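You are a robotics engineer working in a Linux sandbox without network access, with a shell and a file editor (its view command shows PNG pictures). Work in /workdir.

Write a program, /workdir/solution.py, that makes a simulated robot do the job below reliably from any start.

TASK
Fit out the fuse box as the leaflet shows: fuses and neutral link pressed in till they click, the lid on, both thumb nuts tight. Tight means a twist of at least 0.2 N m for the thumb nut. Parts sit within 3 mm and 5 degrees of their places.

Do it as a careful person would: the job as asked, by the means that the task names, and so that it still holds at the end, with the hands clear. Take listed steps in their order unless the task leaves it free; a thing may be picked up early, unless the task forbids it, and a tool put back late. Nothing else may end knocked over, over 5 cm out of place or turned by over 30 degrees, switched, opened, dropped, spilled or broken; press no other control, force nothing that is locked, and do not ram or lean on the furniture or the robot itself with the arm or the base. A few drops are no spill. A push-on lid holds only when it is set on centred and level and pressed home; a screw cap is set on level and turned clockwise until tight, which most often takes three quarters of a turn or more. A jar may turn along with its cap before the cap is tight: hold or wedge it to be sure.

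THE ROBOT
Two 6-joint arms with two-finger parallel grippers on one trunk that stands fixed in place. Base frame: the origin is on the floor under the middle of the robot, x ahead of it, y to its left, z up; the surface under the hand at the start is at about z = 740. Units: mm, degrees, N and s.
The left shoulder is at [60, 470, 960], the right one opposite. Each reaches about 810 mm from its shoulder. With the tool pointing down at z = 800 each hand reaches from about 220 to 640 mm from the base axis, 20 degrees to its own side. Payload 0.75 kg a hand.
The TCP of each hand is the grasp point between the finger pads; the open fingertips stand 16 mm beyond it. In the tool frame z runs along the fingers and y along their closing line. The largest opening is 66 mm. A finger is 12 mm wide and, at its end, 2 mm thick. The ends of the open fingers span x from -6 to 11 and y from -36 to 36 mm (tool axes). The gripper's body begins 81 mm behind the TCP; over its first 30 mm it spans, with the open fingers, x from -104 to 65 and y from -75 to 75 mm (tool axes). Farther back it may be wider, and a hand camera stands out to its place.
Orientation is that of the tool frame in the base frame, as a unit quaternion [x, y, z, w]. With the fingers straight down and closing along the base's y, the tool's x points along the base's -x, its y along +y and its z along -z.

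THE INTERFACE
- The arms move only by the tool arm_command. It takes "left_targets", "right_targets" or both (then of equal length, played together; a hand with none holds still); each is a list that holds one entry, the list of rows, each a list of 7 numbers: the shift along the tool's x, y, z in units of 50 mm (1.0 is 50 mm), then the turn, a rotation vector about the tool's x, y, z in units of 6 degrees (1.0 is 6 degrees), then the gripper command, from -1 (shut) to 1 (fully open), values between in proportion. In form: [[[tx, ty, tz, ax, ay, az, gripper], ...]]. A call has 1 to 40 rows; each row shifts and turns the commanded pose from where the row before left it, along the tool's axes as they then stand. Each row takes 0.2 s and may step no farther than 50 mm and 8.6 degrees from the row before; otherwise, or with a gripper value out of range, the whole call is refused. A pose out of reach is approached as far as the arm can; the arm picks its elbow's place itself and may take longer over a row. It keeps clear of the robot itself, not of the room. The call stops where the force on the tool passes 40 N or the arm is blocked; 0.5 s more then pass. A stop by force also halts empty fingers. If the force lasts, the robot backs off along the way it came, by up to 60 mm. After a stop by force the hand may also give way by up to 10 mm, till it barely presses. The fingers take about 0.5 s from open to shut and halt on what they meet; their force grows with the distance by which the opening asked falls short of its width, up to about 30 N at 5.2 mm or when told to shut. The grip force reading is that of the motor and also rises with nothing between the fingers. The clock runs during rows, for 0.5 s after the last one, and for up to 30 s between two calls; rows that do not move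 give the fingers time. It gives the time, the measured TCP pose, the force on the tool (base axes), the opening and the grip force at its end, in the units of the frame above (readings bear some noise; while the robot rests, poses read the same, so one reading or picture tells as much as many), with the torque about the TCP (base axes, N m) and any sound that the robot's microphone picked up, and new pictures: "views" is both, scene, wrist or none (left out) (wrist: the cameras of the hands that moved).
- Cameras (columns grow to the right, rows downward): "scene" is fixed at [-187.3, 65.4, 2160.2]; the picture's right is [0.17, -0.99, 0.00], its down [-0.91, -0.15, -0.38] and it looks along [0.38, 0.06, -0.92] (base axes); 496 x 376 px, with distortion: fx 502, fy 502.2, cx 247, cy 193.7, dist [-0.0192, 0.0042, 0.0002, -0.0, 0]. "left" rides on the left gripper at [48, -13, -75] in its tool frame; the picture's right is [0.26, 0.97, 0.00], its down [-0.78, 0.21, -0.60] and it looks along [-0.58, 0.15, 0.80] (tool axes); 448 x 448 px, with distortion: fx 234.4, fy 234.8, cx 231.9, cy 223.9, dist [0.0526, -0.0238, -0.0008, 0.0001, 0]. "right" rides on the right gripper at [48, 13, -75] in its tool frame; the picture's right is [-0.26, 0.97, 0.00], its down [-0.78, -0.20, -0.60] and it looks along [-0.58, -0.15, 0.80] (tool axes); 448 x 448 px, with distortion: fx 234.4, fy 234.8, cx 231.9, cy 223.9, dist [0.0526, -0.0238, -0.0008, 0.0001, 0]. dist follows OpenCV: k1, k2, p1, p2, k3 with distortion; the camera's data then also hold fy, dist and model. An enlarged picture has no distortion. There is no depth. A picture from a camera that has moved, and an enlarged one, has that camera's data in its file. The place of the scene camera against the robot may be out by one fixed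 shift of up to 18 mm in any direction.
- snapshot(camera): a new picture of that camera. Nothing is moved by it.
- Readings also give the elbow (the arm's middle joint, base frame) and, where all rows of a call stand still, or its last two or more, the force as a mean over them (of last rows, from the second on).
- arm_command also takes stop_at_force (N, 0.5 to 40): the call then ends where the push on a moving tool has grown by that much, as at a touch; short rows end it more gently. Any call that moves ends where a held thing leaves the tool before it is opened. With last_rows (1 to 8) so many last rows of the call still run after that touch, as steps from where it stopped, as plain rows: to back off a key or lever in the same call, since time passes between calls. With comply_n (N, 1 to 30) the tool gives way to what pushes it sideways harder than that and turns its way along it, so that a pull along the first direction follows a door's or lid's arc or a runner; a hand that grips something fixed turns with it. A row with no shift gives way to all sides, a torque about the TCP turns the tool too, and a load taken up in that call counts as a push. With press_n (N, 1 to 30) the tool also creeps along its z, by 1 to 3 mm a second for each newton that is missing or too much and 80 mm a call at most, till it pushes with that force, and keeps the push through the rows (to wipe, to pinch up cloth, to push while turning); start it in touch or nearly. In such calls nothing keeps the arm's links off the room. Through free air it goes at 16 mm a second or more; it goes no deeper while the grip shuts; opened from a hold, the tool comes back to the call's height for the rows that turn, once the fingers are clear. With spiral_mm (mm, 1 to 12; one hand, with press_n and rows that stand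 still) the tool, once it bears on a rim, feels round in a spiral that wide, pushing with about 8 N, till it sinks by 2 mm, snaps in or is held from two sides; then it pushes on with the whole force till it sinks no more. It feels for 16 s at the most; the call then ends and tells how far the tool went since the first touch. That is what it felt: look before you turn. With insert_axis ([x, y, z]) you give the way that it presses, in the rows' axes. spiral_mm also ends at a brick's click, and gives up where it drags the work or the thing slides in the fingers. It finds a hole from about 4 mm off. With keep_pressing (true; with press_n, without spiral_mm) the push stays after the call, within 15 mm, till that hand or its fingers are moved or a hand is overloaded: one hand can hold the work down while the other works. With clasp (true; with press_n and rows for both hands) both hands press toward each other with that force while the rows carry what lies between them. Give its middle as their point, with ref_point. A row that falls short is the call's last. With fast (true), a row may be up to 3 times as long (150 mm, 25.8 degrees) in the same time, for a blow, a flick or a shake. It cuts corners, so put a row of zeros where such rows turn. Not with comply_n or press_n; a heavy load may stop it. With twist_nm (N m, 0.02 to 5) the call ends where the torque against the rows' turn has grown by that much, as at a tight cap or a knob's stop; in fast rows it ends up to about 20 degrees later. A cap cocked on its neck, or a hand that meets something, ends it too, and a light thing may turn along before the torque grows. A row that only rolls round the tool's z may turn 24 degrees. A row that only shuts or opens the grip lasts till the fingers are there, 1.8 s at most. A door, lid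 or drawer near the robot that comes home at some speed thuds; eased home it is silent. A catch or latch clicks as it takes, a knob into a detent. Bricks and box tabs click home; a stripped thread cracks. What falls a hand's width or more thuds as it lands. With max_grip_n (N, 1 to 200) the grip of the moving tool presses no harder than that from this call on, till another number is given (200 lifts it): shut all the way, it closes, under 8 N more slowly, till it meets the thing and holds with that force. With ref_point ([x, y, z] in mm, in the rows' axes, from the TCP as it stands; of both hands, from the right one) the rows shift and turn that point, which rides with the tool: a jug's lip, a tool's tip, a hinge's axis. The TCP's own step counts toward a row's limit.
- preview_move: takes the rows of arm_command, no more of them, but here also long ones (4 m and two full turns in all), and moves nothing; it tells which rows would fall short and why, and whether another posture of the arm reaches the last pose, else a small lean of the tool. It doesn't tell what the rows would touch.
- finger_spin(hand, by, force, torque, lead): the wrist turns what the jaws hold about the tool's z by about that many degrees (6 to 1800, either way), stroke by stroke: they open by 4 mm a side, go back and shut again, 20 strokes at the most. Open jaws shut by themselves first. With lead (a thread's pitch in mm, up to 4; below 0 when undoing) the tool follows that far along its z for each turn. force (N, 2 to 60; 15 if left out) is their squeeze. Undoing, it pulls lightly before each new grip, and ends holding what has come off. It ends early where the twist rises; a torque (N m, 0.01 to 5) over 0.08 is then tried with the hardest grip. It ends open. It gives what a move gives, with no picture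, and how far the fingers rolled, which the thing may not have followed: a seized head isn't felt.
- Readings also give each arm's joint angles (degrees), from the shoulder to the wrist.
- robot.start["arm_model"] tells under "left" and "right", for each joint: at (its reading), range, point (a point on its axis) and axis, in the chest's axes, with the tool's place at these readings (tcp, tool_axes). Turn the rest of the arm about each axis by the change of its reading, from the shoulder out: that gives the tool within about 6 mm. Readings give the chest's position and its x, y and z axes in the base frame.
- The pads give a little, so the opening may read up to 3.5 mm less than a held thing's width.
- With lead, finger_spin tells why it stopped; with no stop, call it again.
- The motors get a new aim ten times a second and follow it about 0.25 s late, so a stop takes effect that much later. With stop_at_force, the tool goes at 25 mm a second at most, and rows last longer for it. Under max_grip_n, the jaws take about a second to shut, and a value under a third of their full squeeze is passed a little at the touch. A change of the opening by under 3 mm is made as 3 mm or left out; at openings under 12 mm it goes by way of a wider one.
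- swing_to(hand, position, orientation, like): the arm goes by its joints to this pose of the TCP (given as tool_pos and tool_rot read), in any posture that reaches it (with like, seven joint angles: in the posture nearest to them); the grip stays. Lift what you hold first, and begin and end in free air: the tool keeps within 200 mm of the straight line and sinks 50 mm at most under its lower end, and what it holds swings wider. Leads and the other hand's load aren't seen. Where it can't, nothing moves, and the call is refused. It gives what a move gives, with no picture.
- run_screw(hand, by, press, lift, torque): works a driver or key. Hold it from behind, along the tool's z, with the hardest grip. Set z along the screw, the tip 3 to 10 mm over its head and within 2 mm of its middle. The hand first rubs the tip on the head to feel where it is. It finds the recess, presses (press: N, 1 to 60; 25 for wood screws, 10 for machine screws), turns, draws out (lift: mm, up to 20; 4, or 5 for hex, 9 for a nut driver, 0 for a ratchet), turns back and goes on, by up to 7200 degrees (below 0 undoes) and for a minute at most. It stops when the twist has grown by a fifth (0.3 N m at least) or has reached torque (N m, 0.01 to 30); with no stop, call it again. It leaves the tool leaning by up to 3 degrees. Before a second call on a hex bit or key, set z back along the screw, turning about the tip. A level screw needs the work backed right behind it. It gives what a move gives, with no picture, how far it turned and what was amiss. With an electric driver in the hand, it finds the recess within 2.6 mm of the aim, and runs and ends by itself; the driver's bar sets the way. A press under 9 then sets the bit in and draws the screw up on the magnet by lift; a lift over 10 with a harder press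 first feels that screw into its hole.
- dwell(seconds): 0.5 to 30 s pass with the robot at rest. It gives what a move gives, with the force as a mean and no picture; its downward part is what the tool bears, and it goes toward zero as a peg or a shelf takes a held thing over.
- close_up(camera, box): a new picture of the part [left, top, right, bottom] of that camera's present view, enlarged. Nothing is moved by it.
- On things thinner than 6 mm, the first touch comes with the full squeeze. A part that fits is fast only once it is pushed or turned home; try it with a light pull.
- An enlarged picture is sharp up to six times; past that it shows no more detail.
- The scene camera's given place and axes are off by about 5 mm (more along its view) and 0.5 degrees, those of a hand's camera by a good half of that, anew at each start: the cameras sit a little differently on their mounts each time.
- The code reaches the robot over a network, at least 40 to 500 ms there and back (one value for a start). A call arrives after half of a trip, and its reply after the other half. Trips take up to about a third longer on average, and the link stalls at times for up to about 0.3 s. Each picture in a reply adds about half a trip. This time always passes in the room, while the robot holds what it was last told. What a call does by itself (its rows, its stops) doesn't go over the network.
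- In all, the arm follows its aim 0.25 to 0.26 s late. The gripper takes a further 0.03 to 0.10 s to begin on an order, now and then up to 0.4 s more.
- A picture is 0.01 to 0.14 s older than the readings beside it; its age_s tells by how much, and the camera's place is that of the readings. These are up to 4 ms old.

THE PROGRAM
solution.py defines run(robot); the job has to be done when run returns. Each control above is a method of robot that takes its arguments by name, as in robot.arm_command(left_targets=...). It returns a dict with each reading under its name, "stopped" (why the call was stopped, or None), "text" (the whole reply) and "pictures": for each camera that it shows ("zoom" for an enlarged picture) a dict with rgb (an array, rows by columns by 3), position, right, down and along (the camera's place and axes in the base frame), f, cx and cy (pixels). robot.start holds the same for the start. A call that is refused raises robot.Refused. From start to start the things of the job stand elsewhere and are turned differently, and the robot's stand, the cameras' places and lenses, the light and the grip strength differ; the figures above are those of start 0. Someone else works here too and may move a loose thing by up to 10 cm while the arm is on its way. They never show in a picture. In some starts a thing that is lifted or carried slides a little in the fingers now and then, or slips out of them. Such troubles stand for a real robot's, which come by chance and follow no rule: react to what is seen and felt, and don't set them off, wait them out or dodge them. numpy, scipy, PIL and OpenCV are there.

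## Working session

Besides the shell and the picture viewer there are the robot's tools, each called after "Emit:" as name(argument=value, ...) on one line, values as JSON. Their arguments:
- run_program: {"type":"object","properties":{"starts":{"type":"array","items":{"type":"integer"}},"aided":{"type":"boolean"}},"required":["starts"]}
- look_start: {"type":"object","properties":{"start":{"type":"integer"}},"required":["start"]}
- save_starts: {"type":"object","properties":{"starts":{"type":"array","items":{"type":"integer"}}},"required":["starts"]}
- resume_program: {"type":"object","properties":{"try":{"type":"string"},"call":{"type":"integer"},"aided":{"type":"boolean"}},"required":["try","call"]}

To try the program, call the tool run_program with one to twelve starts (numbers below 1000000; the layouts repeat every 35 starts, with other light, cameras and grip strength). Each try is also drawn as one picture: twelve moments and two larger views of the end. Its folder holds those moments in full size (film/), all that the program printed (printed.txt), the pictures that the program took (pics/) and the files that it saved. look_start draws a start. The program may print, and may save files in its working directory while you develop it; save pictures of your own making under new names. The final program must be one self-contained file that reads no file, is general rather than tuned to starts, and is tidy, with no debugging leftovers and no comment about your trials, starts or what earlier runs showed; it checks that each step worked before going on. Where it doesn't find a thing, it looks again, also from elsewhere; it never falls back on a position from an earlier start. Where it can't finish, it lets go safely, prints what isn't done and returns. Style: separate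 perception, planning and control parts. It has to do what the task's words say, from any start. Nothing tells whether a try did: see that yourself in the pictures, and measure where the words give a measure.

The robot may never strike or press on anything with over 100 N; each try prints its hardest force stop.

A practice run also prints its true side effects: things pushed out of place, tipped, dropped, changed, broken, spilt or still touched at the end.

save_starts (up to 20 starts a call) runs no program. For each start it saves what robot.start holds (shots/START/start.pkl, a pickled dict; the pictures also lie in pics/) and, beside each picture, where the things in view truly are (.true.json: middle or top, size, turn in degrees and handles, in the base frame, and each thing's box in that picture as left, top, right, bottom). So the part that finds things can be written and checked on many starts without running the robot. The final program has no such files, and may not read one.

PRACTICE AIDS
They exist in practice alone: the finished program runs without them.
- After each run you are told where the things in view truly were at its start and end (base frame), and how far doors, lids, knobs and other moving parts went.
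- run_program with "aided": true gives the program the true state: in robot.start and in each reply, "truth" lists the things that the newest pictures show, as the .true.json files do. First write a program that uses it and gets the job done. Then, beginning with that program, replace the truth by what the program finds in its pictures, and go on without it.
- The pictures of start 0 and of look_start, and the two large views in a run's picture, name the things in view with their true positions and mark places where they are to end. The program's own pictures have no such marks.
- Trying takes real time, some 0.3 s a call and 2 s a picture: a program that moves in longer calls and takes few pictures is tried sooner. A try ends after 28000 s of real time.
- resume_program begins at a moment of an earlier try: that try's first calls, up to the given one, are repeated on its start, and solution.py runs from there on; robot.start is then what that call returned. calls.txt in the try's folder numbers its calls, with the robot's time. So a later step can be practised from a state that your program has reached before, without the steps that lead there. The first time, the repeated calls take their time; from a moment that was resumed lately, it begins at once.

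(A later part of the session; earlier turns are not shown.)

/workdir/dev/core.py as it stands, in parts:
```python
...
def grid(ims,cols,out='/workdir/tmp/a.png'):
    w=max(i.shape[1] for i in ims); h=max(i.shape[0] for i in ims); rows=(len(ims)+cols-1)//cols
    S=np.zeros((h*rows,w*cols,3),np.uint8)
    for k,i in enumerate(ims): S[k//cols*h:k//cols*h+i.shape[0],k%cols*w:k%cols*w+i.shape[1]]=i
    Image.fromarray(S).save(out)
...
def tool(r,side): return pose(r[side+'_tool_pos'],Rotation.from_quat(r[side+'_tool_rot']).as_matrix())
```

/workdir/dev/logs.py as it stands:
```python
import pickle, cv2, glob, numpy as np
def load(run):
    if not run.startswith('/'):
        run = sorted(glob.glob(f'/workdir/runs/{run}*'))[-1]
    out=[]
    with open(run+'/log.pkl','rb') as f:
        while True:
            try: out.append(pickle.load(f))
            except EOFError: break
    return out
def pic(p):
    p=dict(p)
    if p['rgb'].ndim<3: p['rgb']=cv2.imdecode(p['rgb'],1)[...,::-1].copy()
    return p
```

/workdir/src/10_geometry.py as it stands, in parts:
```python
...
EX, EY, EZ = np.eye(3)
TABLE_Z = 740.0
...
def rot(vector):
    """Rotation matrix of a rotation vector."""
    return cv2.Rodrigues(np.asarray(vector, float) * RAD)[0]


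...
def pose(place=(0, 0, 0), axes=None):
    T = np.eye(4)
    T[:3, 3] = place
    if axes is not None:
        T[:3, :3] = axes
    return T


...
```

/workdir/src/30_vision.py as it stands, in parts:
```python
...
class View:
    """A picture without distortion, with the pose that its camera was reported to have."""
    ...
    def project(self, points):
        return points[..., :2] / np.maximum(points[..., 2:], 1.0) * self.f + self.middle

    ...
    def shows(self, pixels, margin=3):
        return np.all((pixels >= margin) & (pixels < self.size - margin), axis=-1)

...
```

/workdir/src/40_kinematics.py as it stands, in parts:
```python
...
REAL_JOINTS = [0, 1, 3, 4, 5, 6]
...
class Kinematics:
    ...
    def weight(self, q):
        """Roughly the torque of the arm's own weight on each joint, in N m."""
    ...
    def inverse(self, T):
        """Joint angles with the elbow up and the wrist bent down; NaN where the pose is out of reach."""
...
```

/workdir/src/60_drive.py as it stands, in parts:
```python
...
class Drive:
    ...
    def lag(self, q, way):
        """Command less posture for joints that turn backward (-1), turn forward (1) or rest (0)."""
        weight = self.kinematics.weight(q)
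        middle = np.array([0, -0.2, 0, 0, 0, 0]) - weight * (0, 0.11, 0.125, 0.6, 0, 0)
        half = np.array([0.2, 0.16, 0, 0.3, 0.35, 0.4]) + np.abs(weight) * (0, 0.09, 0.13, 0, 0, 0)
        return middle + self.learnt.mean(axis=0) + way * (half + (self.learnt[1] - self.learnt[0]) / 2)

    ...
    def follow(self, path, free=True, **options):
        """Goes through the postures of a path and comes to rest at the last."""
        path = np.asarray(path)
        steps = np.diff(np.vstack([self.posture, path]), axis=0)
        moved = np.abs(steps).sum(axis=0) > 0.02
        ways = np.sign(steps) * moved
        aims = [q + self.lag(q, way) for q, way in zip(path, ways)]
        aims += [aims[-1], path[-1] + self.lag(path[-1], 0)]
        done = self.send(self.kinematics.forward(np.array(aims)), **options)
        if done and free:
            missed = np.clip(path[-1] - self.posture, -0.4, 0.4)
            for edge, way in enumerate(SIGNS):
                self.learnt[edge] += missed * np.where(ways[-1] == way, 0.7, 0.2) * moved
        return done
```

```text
20 [ 0.05 -0.6   0.25 -0.1   0.05 -0.39]
1 [ 0.2  -0.38 -0.26  0.02 -0.24 -0.08]
down [-1.2   1.2  -0.7   0.22  0.35  0.11]
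rest [-0.3   0.6  -0.3   0.11  0.12  0.11] [-0.02  0.01 -0.01  0.18  0.04  0.21 -0.14  0.08 -0.1  -0.12 -0.32 -0.36]
far [-0.1   3.5  -1.3   0.6   0.38 -1.5 ]
again [ 1.7   1.2   0.4   0.32 -0.11 -1.27]
8 [-0.11 -1.73  2.17  0.01 -0.38 -1.67]
3 [ 0.61  2.54  0.36  0.57 -0.05 -1.36]
1 [ 0.47  0.69 -0.29  0.53 -0.28 -1.3 ]
1 [-0.86 -0.62 -0.04  0.32 -0.19 -1.29]
0.5 [-0.31  0.7  -2.05  0.27 -0.13 -1.41]
3 [-1.01 -0.33  0.87  0.46 -0.49 -0.96]
1 [-0.13 -0.85  0.66  0.11 -0.28 -0.83]
20 [ 0.31  0.55  0.02  0.21  0.01 -0.53]
1 [ 0.22 -0.03 -0.33  0.21 -0.24 -0.47]
down [ 0.2   0.2   0.5   0.25 -0.03 -0.48]
rest [ 0.    0.3   0.6   0.25 -0.03 -0.48] [ 0.53  0.14  0.15 -0.67 -0.32  1.77  0.46  0.1  -0.16 -1.19 -0.43  2.4 ]
end 81.2727324962616 43

start 10: the program ran to its end; ended at 67 s after 46 calls; force stops 0; side effects: none; picture: runs/007_start10/film.png
truly, at the start (base frame, mm): wide grommet middle [276.0, 244.0, 753.0], turned 63.0 degrees; narrow grommet middle [252.0, 333.0, 753.0], turned 177.0 degrees; narrow grommet middle [261.0, 183.0, 753.0], turned 166.0 degrees; partition middle [513.0, 8.0, 779.0], turned -90.0 degrees; partition middle [513.0, -37.0, 779.0], turned -90.0 degrees; partition middle [513.0, -79.0, 779.0], turned -90.0 degrees; terminal cover middle [430.0, -122.0, 752.0], turned -96.0 degrees; terminal cover middle [267.0, 515.0, 752.0], turned -135.0 degrees; box lid middle [484.0, 511.0, 778.0], turned -169.0 degrees; blade fuse middle [300.0, -268.0, 754.0], turned 131.0 degrees; blade fuse middle [290.0, -15.0, 764.0], turned -119.0 degrees; blade fuse middle [280.0, -128.0, 754.0], turned 90.0 degrees; neutral link middle [465.0, -296.0, 751.0], turned -61.0 degrees; thumb nut middle [581.0, 139.0, 750.0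], turned 67.0 degrees; thumb nut middle [372.0, 25.0, 750.0], turned -36.0 degrees; leaflet middle [738.0, 200.0, 873.0], turned -95.0 degrees
truly, at the end (base frame, mm): wide grommet middle [276.0, 244.0, 753.0], turned 63.0 degrees; narrow grommet middle [252.0, 333.0, 753.0], turned 177.0 degrees; narrow grommet middle [261.0, 183.0, 753.0], turned 166.0 degrees; partition middle [513.0, 8.0, 779.0], turned -90.0 degrees; partition middle [513.0, -37.0, 779.0], turned -90.0 degrees; partition middle [513.0, -79.0, 779.0], turned -90.0 degrees; terminal cover middle [430.0, -122.0, 752.0], turned -96.0 degrees; terminal cover middle [267.0, 515.0, 752.0], turned -135.0 degrees; box lid middle [484.0, 511.0, 778.0], turned -169.0 degrees; blade fuse middle [300.0, -268.0, 754.0], turned 131.0 degrees; blade fuse middle [290.0, -15.0, 764.0], turned -119.0 degrees; blade fuse middle [280.0, -128.0, 754.0], turned 90.0 degrees; neutral link middle [465.0, -296.0, 751.0], turned -61.0 degrees; thumb nut middle [581.0, 139.0, 750.0], turned 67.0 degrees; thumb nut middle [372.0, 25.0, 750.0], turned -36.0 degrees; leaflet middle [738.0, 200.0, 873.0], turned -95.0 degrees
[-0.5   0.8  -0.5   0.51  0.03 -0.16]
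[ 2.   -1.6  -1.5  -0.02 -0.26  0.25]
survey 28.941791534423828 18
far [-3.6  -1.7   0.8  -0.11  0.11 -0.23]
again [-1.7   0.6   0.6  -0.11  0.11 -0.11]
8 [ 1.09  1.19  1.11  0.02 -0.43  0.25]
3 [-0.92 -0.92 -0.8   0.11  0.21 -0.16]
1 [ 0.28  0.08 -0.83  0.11  0.05 -0.02]
1 [ 0.24  0.68  0.21 -0.07 -0.03 -0.1 ]
0.5 [-0.68  0.06 -0.48  0.14  0.07 -0.03]
3 [-0.3   0.9   1.16 -0.03 -0.19  0.14]
1 [ 0.14  0.63 -0.86 -0.23  0.38  0.12]
20 [ 1.95 -0.5   0.05  0.02 -0.17  0.06]
1 [ 0.3  -0.98 -0.06 -0.09 -0.24 -0.2 ]
down [-1.    0.7   0.    0.11  0.23 -0.  ]
rest [-0.7   0.5   0.4   0.11  0.12 -0.  ] [-0.09  0.31 -0.46  0.03  0.21  0.25  0.04  0.25 -0.56 -0.01  0.16  0.08]
far [-1.4   2.3  -1.    0.73 -0.08 -1.84]
again [-0.7   0.8  -0.6   0.52  0.02 -1.89]
8 [-1.41  0.57 -0.63  0.45 -0.34 -1.81]
3 [ 1.51  2.24 -0.94  0.59 -0.08 -1.51]
1 [ 0.77  0.69 -0.89  0.7  -0.36 -1.62]
1 [-0.86  0.18 -1.14  0.68 -0.3  -1.43]
0.5 [-0.31  0.    0.45  0.53 -0.38 -1.43]
3 [-1.51  0.27  0.47  0.33 -0.31 -1.12]
1 [-0.03 -0.95 -0.44  0.41 -0.19 -0.78]
20 [-1.49 -0.45 -0.68  0.29 -0.04 -0.92]
1 [ 1.32  0.07 -0.33  0.17 -0.35 -0.63]
down [-0.1  -0.2  -1.    0.21  0.13 -0.5 ]
rest [-0.2  -0.2  -0.6   0.21  0.13 -0.5 ] [ 0.25  0.29 -0.67 -1.07  0.09  1.75  0.34  0.37 -0.76 -0.73 -0.04  2.65]
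end 81.59872388839722 46

start 12: the program ran to its end; ended at 71 s after 42 calls; force stops 0; side effects: none; picture: runs/007_start12/film.png
truly, at the start (base frame, mm): wide grommet middle [248.0, -57.0, 753.0], turned -37.0 degrees; narrow grommet middle [340.0, 278.0, 753.0], turned 18.0 degrees; narrow grommet middle [545.0, 131.0, 753.0], turned -156.0 degrees; partition middle [513.0, -91.0, 779.0], turned -90.0 degrees; partition middle [513.0, -136.0, 779.0], turned -90.0 degrees; partition middle [513.0, -179.0, 779.0], turned -90.0 degrees; terminal cover middle [388.0, -131.0, 752.0], turned -86.0 degrees; terminal cover middle [250.0, 310.0, 752.0], turned -89.0 degrees; box lid middle [472.0, 430.0, 778.0], turned -4.0 degrees; blade fuse middle [302.0, -193.0, 754.0], turned -26.0 degrees; blade fuse middle [287.0, -391.0, 754.0], turned -14.0 degrees; blade fuse middle [261.0, 63.0, 754.0], turned -14.0 degrees; neutral link middle [409.0, -326.0, 751.0], turned 147.0 degrees; thumb nut middle [543.0, -282.0, 750.0], turned 62.0 degrees; thumb nut middle [521.0, -354.0, 750.0], turned 178.0 degrees; leaflet middle [716.0, 58.0, 873.0], turned -99.0 degrees
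truly, at the end (base frame, mm): wide grommet middle [248.0, -57.0, 753.0], turned -37.0 degrees; narrow grommet middle [340.0, 278.0, 753.0], turned 18.0 degrees; narrow grommet middle [545.0, 131.0, 753.0], turned -156.0 degrees; partition middle [513.0, -91.0, 779.0], turned -90.0 degrees; partition middle [513.0, -136.0, 779.0], turned -90.0 degrees; partition middle [513.0, -179.0, 779.0], turned -90.0 degrees; terminal cover middle [388.0, -131.0, 752.0], turned -86.0 degrees; terminal cover middle [250.0, 310.0, 752.0], turned -89.0 degrees; box lid middle [472.0, 430.0, 778.0], turned -4.0 degrees; blade fuse middle [302.0, -193.0, 754.0], turned -26.0 degrees; blade fuse middle [287.0, -391.0, 754.0], turned -14.0 degrees; blade fuse middle [261.0, 63.0, 754.0], turned -14.0 degrees; neutral link middle [409.0, -326.0, 751.0], turned 147.0 degrees; thumb nut middle [543.0, -282.0, 750.0], turned 62.0 degrees; thumb nut middle [521.0, -354.0, 750.0], turned 178.0 degrees; leaflet middle [716.0, 58.0, 873.0], turned -99.0 degrees
[-0.4   0.5   0.3   0.06 -0.1  -0.1 ]
[ 0.8  -0.6   2.7  -0.43 -0.28  0.1 ]
survey 24.771100997924805 14
far [ 1.1  -3.    0.8  -0.11 -0.57  0.11]
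again [-0.6   0.9  -1.5   0.    0.23  0.  ]
8 [-0.81  2.89  0.41  0.25  0.14  0.25]
3 [-0.32 -0.42 -0.5   0.11  0.1  -0.04]
1 [ 0.38 -0.52 -0.53 -0.35  0.04 -0.14]
1 [ 0.34  0.48  0.31  0.16 -0.03 -0.1 ]
0.5 [-0.18 -0.54  0.42 -0.09 -0.05 -0.03]
3 [ 1.6  -0.1   0.06 -0.26 -0.07  0.37]
1 [-0.46 -0.57 -0.46  0.12  0.04  0.01]
20 [ 0.55  1.4   2.95  0.25 -0.16 -0.05]
1 [ 0.2  -0.18  0.04 -0.1   0.22  0.15]
down [ 0.   -0.8  -0.5   0.    0.    0.11]
rest [ 0.   -0.8  -0.5   0.    0.    0.11] [ 0.18 -0.21  0.49  0.19  0.06  0.18  0.07 -0.33  0.34 -0.2  -0.59 -0.46]
far [ 0.1   1.1   3.5   0.35 -0.03 -1.8 ]
again [ 0.    2.5   0.1   0.74  0.08 -1.54]
8 [-2.01 -0.23  0.67  0.2  -0.36 -1.91]
3 [ 0.11  2.54 -1.34  0.82 -0.03 -1.26]
1 [-1.03  1.29 -1.29  0.71 -0.12 -1.18]
1 [ 0.34 -0.72 -0.24  0.33 -0.35 -1.22]
0.5 [ 1.69  0.2   0.65  0.28 -0.36 -0.95]
3 [-0.71 -0.53 -0.93  0.42 -0.19 -1.22]
1 [ 0.27 -1.95 -0.34 -0.07 -0.31 -0.75]
20 [-1.59 -0.95  0.02  0.39  0.05 -0.6 ]
1 [ 0.72  0.97  0.27  0.33 -0.32 -0.6 ]
down [-0.8   0.9  -0.4   0.22 -0.15 -0.63]
rest [-0.8   1.   -0.3   0.22 -0.15 -0.63] [ 0.48 -0.13  0.32 -0.66 -0.14  1.69  0.42  0.02 -0.13 -0.63 -0.58  2.09]
end 78.2428195476532 42

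start 14: the program ran to its end; ended at 69 s after 46 calls; force stops 0; side effects: none; picture: runs/007_start14/film.png
truly, at the start (base frame, mm): wide grommet middle [305.0, 348.0, 753.0], turned 82.0 degrees; narrow grommet middle [402.0, 56.0, 753.0], turned -5.0 degrees; narrow grommet middle [555.0, 169.0, 753.0], turned -175.0 degrees; partition middle [513.0, 58.0, 779.0], turned -90.0 degrees; partition middle [513.0, 13.0, 779.0], turned -90.0 degrees; partition middle [513.0, -29.0, 779.0], turned -90.0 degrees; terminal cover middle [401.0, -63.0, 752.0], turned 67.0 degrees; terminal cover middle [256.0, 555.0, 752.0], turned 82.0 degrees; box lid middle [466.0, 593.0, 778.0], turned 56.0 degrees; blade fuse middle [323.0, 86.0, 754.0], turned 35.0 degrees; blade fuse middle [294.0, -51.0, 764.0], turned -69.0 degrees; blade fuse middle [264.0, -217.0, 754.0], turned -62.0 degrees; neutral link middle [386.0, -242.0, 751.0], turned 77.0 degrees; thumb nut middle [559.0, -216.0, 750.0], turned 113.0 degrees; thumb nut middle [647.0, -60.0, 750.0], turned -149.0 degrees; leaflet middle [740.0, 332.0, 873.0], turned -97.0 degrees
truly, at the end (base frame, mm): wide grommet middle [305.0, 348.0, 753.0], turned 82.0 degrees; narrow grommet middle [402.0, 56.0, 753.0], turned -5.0 degrees; narrow grommet middle [555.0, 169.0, 753.0], turned -175.0 degrees; partition middle [513.0, 58.0, 779.0], turned -90.0 degrees; partition middle [513.0, 13.0, 779.0], turned -90.0 degrees; partition middle [513.0, -29.0, 779.0], turned -90.0 degrees; terminal cover middle [401.0, -63.0, 752.0], turned 67.0 degrees; terminal cover middle [256.0, 555.0, 752.0], turned 82.0 degrees; box lid middle [466.0, 593.0, 778.0], turned 56.0 degrees; blade fuse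 middle [323.0, 86.0, 754.0], turned 35.0 degrees; blade fuse middle [294.0, -51.0, 764.0], turned -69.0 degrees; blade fuse middle [264.0, -217.0, 754.0], turned -62.0 degrees; neutral link middle [386.0, -242.0, 751.0], turned 77.0 degrees; thumb nut middle [559.0, -216.0, 750.0], turned 113.0 degrees; thumb nut middle [647.0, -60.0, 750.0], turned -149.0 degrees; leaflet middle [740.0, 332.0, 873.0], turned -97.0 degrees
[-0.6  -0.4   0.2  -0.06  0.1  -0.16]
[ 1.4   0.2   0.   -0.13 -0.45  0.1 ]
survey 26.050321102142334 18
far [-1.3  -0.7   1.1  -0.34 -0.23 -0.11]
again [ 0.1  -0.2  -1.4   0.34  0.11  0.23]
8 [-0.41  0.09  0.11 -0.09 -0.2  -0.44]
3 [-0.32  1.28 -1.5   0.22  0.45  0.07]
1 [ 0.08  0.08  0.17 -0.12 -0.07 -0.14]
1 [-0.16  0.68  0.51  0.16  0.2   0.13]
0.5 [-0.58 -0.14  1.12  0.14  0.07 -0.15]
3 [ 0.9   0.5   0.46 -0.38 -0.08  0.25]
1 [-0.56 -0.07 -0.46  0.35  0.04  0.01]
20 [ 2.35 -0.2   0.55 -0.2  -0.3  -0.04]
1 [-0.4   0.02 -1.66 -0.1  -0.01 -0.08]
down [ 1.2  -1.2   0.7  -0.11 -0.12  0.11]
rest [ 1.   -1.2   0.7  -0.11 -0.12  0.11] [ 0.09  0.11 -0.24  0.14  0.12  0.5   0.03 -0.09 -0.03 -0.14 -0.08 -0.09]
far [ 0.6   1.9   1.6   0.36 -0.15 -1.52]
again [-0.2   1.1  -0.2   0.46  0.08 -1.49]
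8 [-0.71 -0.63  0.97  0.3  -0.16 -1.91]
3 [ 1.11  0.54  0.76  0.4  -0.07 -1.22]
1 [ 0.57  0.09  0.01  0.59 -0.59 -1.66]
1 [-0.76 -0.62 -0.84  0.34 -0.11 -1.25]
0.5 [-1.11  0.    0.75  0.31 -0.25 -1.33]
3 [-1.91 -0.53 -1.93  0.74 -0.26 -1.05]
1 [ 2.47  0.15  1.46  0.03 -0.37 -0.73]
20 [-2.09 -0.95 -0.58  0.38 -0.08 -0.84]
1 [ 0.32  1.07  0.07  0.18 -0.23 -0.38]
down [-1.2   0.7   0.1   0.39  0.16 -0.58]
rest [-1.    0.6   0.6   0.36  0.17 -0.48] [ 0.48  0.01  0.15 -0.67 -0.57  2.08  0.28  0.13 -0.08 -0.91 -0.66  2.74]
end 74.76638579368591 46

start 15: the program ran to its end; ended at 66 s after 47 calls; force stops 0; side effects: none; picture: runs/007_start15/film.png
truly, at the start (base frame, mm): wide grommet middle [323.0, 34.0, 753.0], turned -146.0 degrees; narrow grommet middle [317.0, -24.0, 753.0], turned 135.0 degrees; narrow grommet middle [599.0, 158.0, 753.0], turned 75.0 degrees; partition middle [513.0, 8.0, 779.0], turned -90.0 degrees; partition middle [513.0, -37.0, 779.0], turned -90.0 degrees; partition middle [513.0, -79.0, 779.0], turned -90.0 degrees; terminal cover middle [402.0, -59.0, 752.0], turned 97.0 degrees; terminal cover middle [267.0, 373.0, 752.0], turned 106.0 degrees; box lid middle [501.0, 462.0, 778.0], turned 90.0 degrees; blade fuse middle [425.0, -301.0, 754.0], turned 134.0 degrees; blade fuse middle [567.0, 67.0, 754.0], turned 39.0 degrees; blade fuse middle [239.0, 25.0, 754.0], turned -30.0 degrees; neutral link middle [328.0, -111.0, 751.0], turned 6.0 degrees; thumb nut middle [502.0, -206.0, 750.0], turned 16.0 degrees; thumb nut middle [246.0, -182.0, 750.0], turned -172.0 degrees
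truly, at the end (base frame, mm): wide grommet middle [323.0, 34.0, 753.0], turned -146.0 degrees; narrow grommet middle [317.0, -24.0, 753.0], turned 135.0 degrees; narrow grommet middle [599.0, 158.0, 753.0], turned 75.0 degrees; partition middle [513.0, 8.0, 779.0], turned -90.0 degrees; partition middle [513.0, -37.0, 779.0], turned -90.0 degrees; partition middle [513.0, -79.0, 779.0], turned -90.0 degrees; terminal cover middle [402.0, -59.0, 752.0], turned 97.0 degrees; terminal cover middle [267.0, 373.0, 752.0], turned 106.0 degrees; box lid middle [501.0, 462.0, 778.0], turned 90.0 degrees; blade fuse middle [425.0, -301.0, 754.0], turned 134.0 degrees; blade fuse middle [567.0, 67.0, 754.0], turned 39.0 degrees; blade fuse middle [239.0, 25.0, 754.0], turned -30.0 degrees; neutral link middle [328.0, -111.0, 751.0], turned 6.0 degrees; thumb nut middle [502.0, -206.0, 750.0], turned 16.0 degrees; thumb nut middle [246.0, -182.0, 750.0], turned -172.0 degrees; leaflet middle [751.0, 197.0, 873.0], turned -88.0 degrees
[ 1.5   1.9   1.6   0.39 -0.44 -0.1 ]
[ 0.8   1.9  -1.5   0.17  0.3   0.25]
survey 29.06290054321289 19
far [ 0.4  -1.5  -0.1   0.23 -0.11  0.  ]
again [-0.1  0.1 -0.8  0.   0.   0. ]
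8 [-1.81  0.79 -0.09  0.25  0.14  0.02]
3 [-1.12  0.08 -0.5  -0.01  0.1  -0.04]
1 [ 0.28 -0.82 -0.53 -0.24  0.04 -0.25]
1 [-0.16  0.98  0.01  0.16  0.2   0.24]
0.5 [-1.48  0.56 -1.08  0.14  0.3  -0.15]
3 [ 0.7  -0.5   1.46 -0.37 -0.42 -0.2 ]
1 [-0.06  0.83  0.74 -0.11  0.15  0.24]
20 [-0.15  0.6   1.45  0.14 -0.16  0.06]
1 [ 0.6  -0.78 -0.16 -0.09 -0.13 -0.2 ]
down [-0.7   0.4   1.2   0.   -0.12 -0.11]
rest [-0.5   0.5   1.3   0.01 -0.23 -0.11] [-0.07  0.18 -0.1   0.12  0.29  0.41 -0.04  0.19 -0.32 -0.2  -0.08 -0.13]
far [ 0.5   3.   -1.9   0.92  0.35 -1.81]
again [-0.8  -0.7  -1.    0.52 -0.12 -2.13]
8 [-1.01  0.37  1.37  0.2  -0.35 -1.38]
3 [ 0.71  2.34 -2.24  0.55  0.1  -1.48]
1 [ 0.37  0.29 -0.39  0.76 -0.13 -1.38]
1 [ 0.64 -0.12  0.86  0.26 -0.42 -1.06]
0.5 [ 0.79  1.2  -1.55  0.49 -0.25 -0.99]
3 [-0.31 -0.53  0.07  0.3  -0.11 -1.09]
1 [-0.93 -0.95  1.26  0.13 -0.3  -0.98]
20 [-0.39  0.05 -0.48  0.14  0.04 -0.7 ]
1 [-1.08  0.07 -1.83  0.59 -0.47 -0.9 ]
down [ 0.9   0.4   2.3   0.21 -0.14 -0.1 ]
rest [ 0.4   0.2   2.2   0.24 -0.15 -0.2 ] [ 0.35  0.12 -0.04 -0.57 -0.07  1.92  0.33  0.1  -0.29 -1.04 -0.29  2.44]
end 82.25388216972351 47

start 18: the program crashed; ended at 7 s after 4 calls; force stops 0; side effects: none; picture: runs/007_start18/film.png
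truly, at the start (base frame, mm): wide grommet middle [229.0, 389.0, 753.0], turned 72.0 degrees; narrow grommet middle [343.0, 427.0, 753.0], turned 158.0 degrees; narrow grommet middle [250.0, 137.0, 753.0], turned 109.0 degrees; partition middle [463.0, 108.0, 779.0], turned -90.0 degrees; partition middle [463.0, 63.0, 779.0], turned -90.0 degrees; partition middle [463.0, 21.0, 779.0], turned -90.0 degrees; terminal cover middle [415.0, -51.0, 752.0], turned 6.0 degrees; terminal cover middle [216.0, 588.0, 752.0], turned -64.0 degrees; box lid middle [392.0, 581.0, 778.0], turned -92.0 degrees; blade fuse middle [229.0, 246.0, 754.0], turned 129.0 degrees; blade fuse middle [374.0, -131.0, 754.0], turned 45.0 degrees; blade fuse middle [352.0, 78.0, 754.0], turned 18.0 degrees; neutral link middle [283.0, -123.0, 751.0], turned -173.0 degrees; thumb nut middle [372.0, 155.0, 750.0], turned -102.0 degrees; thumb nut middle [492.0, 243.0, 750.0], turned 32.0 degrees; leaflet middle [652.0, 424.0, 873.0], turned -84.0 degrees
truly, at the end (base frame, mm): wide grommet middle [229.0, 389.0, 753.0], turned 72.0 degrees; narrow grommet middle [343.0, 427.0, 753.0], turned 158.0 degrees; narrow grommet middle [250.0, 137.0, 753.0], turned 109.0 degrees; partition middle [463.0, 108.0, 779.0], turned -90.0 degrees; partition middle [463.0, 63.0, 779.0], turned -90.0 degrees; partition middle [463.0, 21.0, 779.0], turned -90.0 degrees; terminal cover middle [415.0, -51.0, 752.0], turned 6.0 degrees; terminal cover middle [216.0, 588.0, 752.0], turned -64.0 degrees; box lid middle [392.0, 581.0, 778.0], turned -92.0 degrees; blade fuse middle [229.0, 246.0, 754.0], turned 129.0 degrees; blade fuse middle [374.0, -131.0, 754.0], turned 45.0 degrees; blade fuse middle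 [352.0, 78.0, 754.0], turned 18.0 degrees; neutral link middle [283.0, -123.0, 751.0], turned -173.0 degrees; thumb nut middle [372.0, 155.0, 750.0], turned -102.0 degrees; thumb nut middle [492.0, 243.0, 750.0], turned 32.0 degrees
[ 1.4  -1.9   1.2  -0.1  -0.06 -0.25]
  r = _umath_linalg.det(a, signature=signature)
Traceback (most recent call last):
  File "solution.py", line 716, in run
    D[s].anchor(); jgo(D[s],pose([D[s].tool[0,3],D[s].tool[1,3],1080],DOWN)); print(jgo(D[s],pose([220,760*y,1100],rot([0,0,60*y])@DOWN)))
                   ~~~^^^^^^^^^^^^^^^^^^^^^^^^^^^^^^^^^^^^^^^^^^^^^^^^^^^^^^
  File "solution.py", line 708, in jgo
    P=d.kinematics.forward(np.linspace(d.posture,q,n+1)); e=np.array([between(a,b) for a,b in zip(P,P[1:])])
                                                                      ~~~~~~~^^^^^
  File "solution.py", line 63, in between
    return np.r_[B[:3, 3] - A[:3, 3], rotvec(B[:3, :3] @ A[:3, :3].T)]
                                      ~~~~~~^^^^^^^^^^^^^^^^^^^^^^^^^
  File "solution.py", line 29, in rotvec
    return Rotation.from_matrix(matrix).as_rotvec(degrees=True)
           ~~~~~~~~~~~~~~~~~~~~^^^^^^^^
  File "scipy/spatial/transform/_rotation.pyx", line 1159, in scipy.spatial.transform._rotation.Rotation.from_matrix
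numpy.linalg.LinAlgError: SVD did not converge
```

```bash
cd /workdir/dev; cat > t2.py <<'EOF'
from core import *
log=load('007_start0'); K=Kinematics(log[0][3],'left')
def hyp(name):
    def f(C,r):
        t=np.array(r[:3])*50; w=np.array(r[3:6])*6
        if name=='rv': return C@pose(t,rot(w))
        if name=='clip': return C@pose(np.clip(t,-50,50),rot(np.clip(w,-6,6)))
        if name in('xyz','XYZ'): return C@pose(t,Rotation.from_euler(name,w,degrees=True).as_matrix())
        if name=='after': return C@pose((0,0,0),rot(w))@pose(t)
    return f
for name in ('rv','clip','xyz','XYZ'):
    f=hyp(name); print(name)
    for n,nm,kw,r in log:
        if nm=='swing_to' and kw['hand']=='left': C=pose(kw['position'],Rotation.from_quat(kw['orientation']).as_matrix())
        if nm=='arm_command' and 'left_targets' in kw:
            R=kw['left_targets'][0]
            for row in R: C=f(C,row)
            if len(R)>8 or n>38: print('  ',n,len(R),np.abs(np.array(R)).max(0)[:6],K.inverse(C)-K.inverse(tool(r,'left')),K.inverse(C), r['left_force'],r['left_torque'])
EOF
python3 t2.py; grep -c . ../runs/007_start0/calls.txt; sed -n 26,30p ../runs/007_start0/calls.txt
```

```text
rv
   3 28 [0.43 0.57 0.1  0.06 0.06 0.38] [ 0.2  -0.75 -0.69 -0.21  0.29  0.18] [-61.17  -5.74  87.79   0.11  96.72  -1.26] [1.3, 1.0, -1.1] [0.15, -0.16, -0.04]
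   14 26 [0.34 0.58 0.16 0.04 0.02 0.42] [-0.08 -0.99 -0.41  0.15  0.21 -0.09] [36.97 20.   85.68 -0.07 72.85 36.91] [1.2, -2.5, 1.4] [0.0, 0.04, 0.0]
   28 24 [0.14 0.17 0.14 0.19 0.19 0.97] [ 0.24 -1.   -0.59 -0.58 -0.58  2.55] [ 45.61  31.1   70.76  -4.72  51.75 177.66] [-5.0, 5.0, -2.9] [-0.07, -0.19, -0.01]
   39 7 [0.17 0.05 0.27 0.03 0.15 0.07] [ 0.49 -0.82 -0.48 -1.02 -0.43  2.79] [ 46.72  32.21  77.06  -6.89  42.29 170.17] [-0.9, 1.5, -0.5] [-0.05, -0.12, -0.01]
   41 4 [0.36 0.16 0.67 0.04 0.18 0.16] [ 0.45 -1.26 -0.49 -0.86 -0.32  2.74] [ 46.69  29.02  72.17  -6.08  50.18 168.51] [-0.2, -0.2, -1.4] [-0.2, -0.05, 0.0]
clip
   3 28 [0.43 0.57 0.1  0.06 0.06 0.38] [ 0.2  -0.75 -0.69 -0.21  0.29  0.18] [-61.17  -5.74  87.79   0.11  96.72  -1.26] [1.3, 1.0, -1.1] [0.15, -0.16, -0.04]
   14 26 [0.34 0.58 0.16 0.04 0.02 0.42] [-0.08 -0.99 -0.41  0.15  0.21 -0.09] [36.97 20.   85.68 -0.07 72.85 36.91] [1.2, -2.5, 1.4] [0.0, 0.04, 0.0]
   28 24 [0.14 0.17 0.14 0.19 0.19 0.97] [ 0.24 -1.   -0.59 -0.58 -0.58  2.55] [ 45.61  31.1   70.76  -4.72  51.75 177.66] [-5.0, 5.0, -2.9] [-0.07, -0.19, -0.01]
   39 7 [0.17 0.05 0.27 0.03 0.15 0.07] [ 0.49 -0.82 -0.48 -1.02 -0.43  2.79] [ 46.72  32.21  77.06  -6.89  42.29 170.17] [-0.9, 1.5, -0.5] [-0.05, -0.12, -0.01]
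   41 4 [0.36 0.16 0.67 0.04 0.18 0.16] [ 0.45 -1.26 -0.49 -0.86 -0.32  2.74] [ 46.69  29.02  72.17  -6.08  50.18 168.51] [-0.2, -0.2, -1.4] [-0.2, -0.05, 0.0]
xyz
   3 28 [0.43 0.57 0.1  0.06 0.06 0.38] [ 0.25 -0.72 -0.79 -0.25  0.37  0.21] [-61.13  -5.71  87.69   0.07  96.8   -1.24] [1.3, 1.0, -1.1] [0.15, -0.16, -0.04]
   14 26 [0.34 0.58 0.16 0.04 0.02 0.42] [-0.09 -0.98 -0.47  0.2   0.32 -0.12] [36.96 20.01 85.62 -0.02 72.96 36.88] [1.2, -2.5, 1.4] [0.0, 0.04, 0.0]
   28 24 [0.14 0.17 0.14 0.19 0.19 0.97] [ 0.68 -0.79 -0.78 -2.21 -0.26  3.64] [ 46.05  31.31  70.58  -6.34  52.06 178.76] [-5.0, 5.0, -2.9] [-0.07, -0.19, -0.01]
   39 7 [0.17 0.05 0.27 0.03 0.15 0.07] [ 0.83 -0.63 -0.61 -2.74 -0.12  4.01] [ 47.05  32.41  76.93  -8.61  42.6  171.4 ] [-0.9, 1.5, -0.5] [-0.05, -0.12, -0.01]
   41 4 [0.36 0.16 0.67 0.04 0.18 0.16] [ 0.89 -1.03 -0.67 -2.43 -0.01  3.79] [ 47.13  29.24  71.99  -7.65  50.49 169.56] [-0.2, -0.2, -1.4] [-0.2, -0.05, 0.0]
XYZ
   3 28 [0.43 0.57 0.1  0.06 0.06 0.38] [ 0.16 -0.78 -0.59 -0.17  0.21  0.16] [-61.22  -5.77  87.89   0.15  96.64  -1.29] [1.3, 1.0, -1.1] [0.15, -0.16, -0.04]
   14 26 [0.34 0.58 0.16 0.04 0.02 0.42] [-0.08 -1.   -0.35  0.1   0.1  -0.06] [36.98 20.   85.74 -0.12 72.74 36.95] [1.2, -2.5, 1.4] [0.0, 0.04, 0.0]
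   28 24 [0.14 0.17 0.14 0.19 0.19 0.97] [-0.2  -1.17 -0.46  1.08 -0.81  1.41] [ 45.17  30.93  70.89  -3.06  51.51 176.53] [-5.0, 5.0, -2.9] [-0.07, -0.19, -0.01]
   39 7 [0.17 0.05 0.27 0.03 0.15 0.07] [ 0.15 -1.   -0.39  0.75 -0.66  1.51] [ 46.38  32.04  77.15  -5.12  42.06 168.89] [-0.9, 1.5, -0.5] [-0.05, -0.12, -0.01]
   41 4 [0.36 0.16 0.67 0.04 0.18 0.16] [ 0.   -1.45 -0.36  0.74 -0.55  1.65] [ 46.24  28.82  72.29  -4.48  49.95 167.42] [-0.2, -0.2, -1.4] [-0.2, -0.05, 0.0]
41
26 52.0 s dwell
27 53.9 s arm_command
28 59.6 s arm_command
29 61.2 s arm_command
30 62.8 s arm_command
```

```bash
cd /workdir/dev; cat > t3.py <<'EOF'
from core import *
import matplotlib
EOF
cat > t3.py <<'EOF'
from core import *
data=[]
for s in (0,1,2,3,8,9,10,12,14,15):
    log=load(f'007_start{s}'); K=Kinematics(log[0][3],'left'); q=None; seq=[]
    for n,nm,kw,r in log:
        if nm=='swing_to' and kw['hand']=='left': C=pose(kw['position'],Rotation.from_quat(kw['orientation']).as_matrix()); q=K.inverse(tool(r,'left'))
        if nm=='arm_command' and 'left_targets' in kw:
            Cs=[]
            for row in kw['left_targets'][0]: C=C@pose(np.array(row[:3])*50,rot(np.array(row[3:6])*6)); Cs.append(C)
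            edge,mid=K.inverse(Cs[-2]),K.inverse(Cs[-1]); q1=K.inverse(tool(r,'left'))
            if 30<q1[5]<45 and q1[0]>0: seq.append((q,edge,mid,q1,len(Cs),np.array(r['left_joint angles'])[REAL_JOINTS]))
            q=q1
    data.append(seq)
for j in (0,1,2,4):
    print('joint',j)
    for seq in data[:4]:
        print('  moved',np.array([q1[j]-q[j] for q,e,m,q1,n,jr in seq[1:]]))
        print('  lag  ',np.array([e[j]-q1[j] for q,e,m,q1,n,jr in seq[1:]]))
for j in range(6):
    out=[]
    for seq in data:
        for sg in (-1,1):
            v=np.array([(e[j]-q1[j],q1[j]-q[j]) for q,e,m,q1,n,jr in seq[1:] if (e[j]-m[j])*sg>0.05 and (q1[j]-q[j])*sg>0.04])
            out.append((v[:,0].mean(),v[:,0].std()) if len(v)>1 else (np.nan,np.nan))
    out=np.array(out).reshape(-1,2,2); print(j,'neg',out[:,0,0],'pos',out[:,1,0],'sd',np.nanmean(out[:,:,1],0))
print(K.weight(seq[1][0]))
EOF
python3 t3.py
```

```text
joint 0
  moved [-0.21  0.   -0.41  0.03  0.03 -0.04  0.46  0.27 -2.62 -0.27 -0.01 -0.03]
  lag   [-0.02  0.29 -0.18  0.2   0.24 -0.13  0.18  0.25 -0.21 -0.16  0.04  0.06]
  moved []
  lag   []
  moved [98.08 -0.24  0.15 -0.68  0.03  0.08  0.01  0.6   0.2  -2.93 -0.17 -0.06  0.06]
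  lag   [ 0.05 -0.15  0.17 -0.08  0.18  0.17 -0.18 -0.04  0.15  0.03 -0.11  0.08 -0.04]
  moved [98.25 -0.31  0.17 -0.65 -0.01  0.05  0.09  0.51  0.25 -2.71 -0.22  0.02  0.  ]
  lag   [ 0.02 -0.09  0.15 -0.05  0.19  0.2  -0.21  0.07  0.17 -0.18 -0.2  -0.05 -0.03]
joint 1
  moved [ 0.03 -0.   -0.52 -0.07  0.03 -0.04 -0.12  0.02  2.06 -0.42  1.58 -2.44]
  lag   [-1.02 -2.02 -1.94 -2.13 -1.19 -1.15 -2.01 -2.18 -0.41 -1.86 -0.46 -2.06]
  moved []
  lag   []
  moved [25.4   0.33 -0.36 -0.42 -0.11 -0.02 -0.03 -0.21 -0.04  1.82 -0.25  1.63 -2.64]
  lag   [ 0.07 -0.08 -1.64 -1.77 -1.89 -0.93 -0.95 -1.69 -1.82  0.03 -1.65 -0.16 -1.67]
  moved [25.92 -0.06 -0.15 -0.35 -0.2   0.02 -0.01 -0.22  0.03  2.   -0.08  1.3  -2.91]
  lag   [-0.18 -0.92 -1.82 -1.95 -1.96 -1.1  -1.09 -1.76 -1.98 -0.33 -2.   -0.15 -1.63]
joint 2
  moved [ 0.05 -1.45  0.99  0.41 -0.05  0.18  0.06 -0.03 -3.66  0.45  2.38 -5.92]
  lag   [ 0.   -0.59  0.1   0.18 -0.19  0.07  0.2   0.26 -0.67 -0.13  0.3  -0.65]
  moved []
  lag   []
  moved [-2.22  0.09 -1.36  1.09  0.33  0.07  0.24  0.32  0.05 -3.41  0.21  2.62 -6.03]
  lag   [-1.06  0.02 -0.9  -0.    0.19 -0.47 -0.01 -0.12 -0.06 -1.26 -0.23 -0.11 -1.  ]
  moved [-1.74 -0.05 -1.04  1.23  0.44 -0.06  0.28  0.17 -0.1  -3.99  0.12  2.78 -5.54]
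  lag   [-1.22 -1.23 -1.36 -0.19 -0.06 -0.65 -0.27 -0.21 -0.05 -1.04 -0.07 -0.17 -1.45]
joint 4
  moved [ 0.44  1.   -1.8  -0.31  0.23 -0.21  0.08  0.44  2.46 -0.46 -3.65  8.45]
  lag   [-0.01  0.16  0.05 -0.18 -0.04 -0.16  0.26 -0.2   0.13  0.09 -0.47 -0.01]
  moved []
  lag   []
  moved [-23.87   0.53   1.09  -1.66  -0.36   0.22  -0.31   0.1    0.28   2.38  -0.26  -4.23   8.49]
  lag   [-0.12  0.03  0.22 -0.22 -0.37  0.04 -0.26  0.34  0.04  0.37 -0.2  -0.13  0.25]
  moved [-24.57  -0.01   0.96  -1.87  -0.47   0.12  -0.2    0.27   0.58   2.76  -0.31  -4.09   8.36]
  lag   [-0.16  0.45  0.49  0.04 -0.06  0.43 -0.08  0.51 -0.03  0.1  -0.07 -0.14  0.18]
0 neg [-0.14   nan -0.08 -0.13 -0.16 -0.17 -0.25 -0.06 -0.11 -0.26] pos [0.21  nan 0.1  0.12 0.16 0.19 0.15 0.27 0.17 0.08] sd [0.05 0.09]
1 neg [-2.     nan -1.73 -1.85 -1.89 -1.79 -1.48 -1.87 -1.69 -1.8 ] pos [-0.44   nan -0.03 -0.22 -0.16 -0.11  0.01 -0.45 -0.12 -0.01] sd [0.14 0.09]
2 neg [-0.64   nan -1.06 -1.26 -0.96 -0.94 -1.31 -0.73 -1.18 -0.97] pos [ 0.1    nan -0.04 -0.16  0.02  0.03 -0.44  0.04 -0.16 -0.11] sd [0.15 0.14]
3 neg [-0.16   nan -0.16 -0.12 -0.25 -0.17 -0.18 -0.12 -0.15 -0.07] pos [0.13  nan 0.1  0.21 0.11 0.11 0.21 0.12 0.13 0.11] sd [0.1  0.08]
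4 neg [-0.05   nan -0.22 -0.08 -0.19 -0.19 -0.14 -0.14 -0.16 -0.11] pos [0.04  nan 0.18 0.28 0.24 0.15 0.48 0.01 0.19 0.22] sd [0.11 0.15]
5 neg [-0.12   nan -0.08  0.03 -0.08 -0.21 -0.18 -0.11 -0.01 -0.14] pos [ 0.16   nan  0.15  0.16  0.08  0.24  0.32 -0.03  0.31  0.19] sd [0.12 0.16]
[ 0.    7.22  3.66  0.05  0.07 -0.  ]
```

```bash
cd /workdir
sed -i 's/half = np.array(\[0.2, 0.16, 0, 0.3, 0.35, 0.4\])/half = np.array([0.17, 0.16, 0, 0.18, 0.22, 0.2])/; s/np.where(ways\[-1\] == way, 0.7, 0.2)/np.where(ways[-1] == way, 0.55, 0.25)/' src/60_drive.py
cat > src/35_plan_view.py <<'EOF'


# =====================================================================================
# Perception, second layer: finding things on the table by their colours and outlines.
# =====================================================================================

AREA_LOW, AREA_HIGH = np.array([170.0, -520.0]), np.array([820.0, 800.0])


def top_view(views):
    """Joins pictures from one viewpoint, the best last, into one that looks straight down. Its pixels
    are millimetres on the table: columns run along -y and rows along -x."""
    eye = views[0].pose[:3, 3]
    rows, columns = (AREA_HIGH - AREA_LOW).astype(int)
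    top = View(dict(rgb=np.zeros((rows, columns, 3), np.uint8), f=eye[2] - TABLE_Z, position=eye, right=-EY, down=-EX,
                    along=-EZ, cx=AREA_HIGH[1] - eye[1] + 0.5, cy=AREA_HIGH[0] - eye[0] + 0.5))
    rays = top.rays(np.dstack(np.meshgrid(np.arange(columns), np.arange(rows)))) @ top.pose[:3, :3].T
    picture = np.zeros((rows, columns, 3), np.float32)
    top.covered = np.zeros((rows, columns), bool)
    for view in views:
        local = rays @ view.pose[:3, :3]
        pixels = view.project(1000 * local)
        inside = view.shows(pixels, 1) & (local[..., 2] > 0)
        warped = cv2.remap(view.rgb, pixels.astype(np.float32), None, cv2.INTER_CUBIC).astype(np.float32)
        shared = inside & top.covered
        if shared.sum() > 1000:
            warped *= picture[shared].mean(axis=0) / warped[shared].mean(axis=0)
        picture[inside] = warped[inside]
        top.covered |= inside
    top.rgb = np.clip(picture, 0, 255).astype(np.uint8)
    return top
EOF
cd dev; cat > t4.py <<'EOF'
from core import *
import time
ims=[]
for s in (0,9,14,15):
    log=load(f'007_start{s}'); vs=[View(pic(list(r['pictures'].values())[0])) for n,nm,kw,r in log if nm in('snapshot','close_up')]
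    t=time.time(); top=top_view(vs); print(time.time()-t,len(vs),[ round(v.f/(v.pose[2,3]-740),2) for v in vs[:2]])
    ims.append(top.rgb)
grid(ims[:2],1); grid(ims[2:],1,'/workdir/tmp/b.png')
EOF
python3 t4.py
```

```text
0.6524405479431152 7 [np.float64(0.35), np.float64(1.05)]
0.6656379699707031 9 [np.float64(0.41), np.float64(1.27)]
0.8537082672119141 12 [np.float64(0.38), np.float64(1.31)]
0.9265625476837158 13 [np.float64(0.34), np.float64(1.39)]
```

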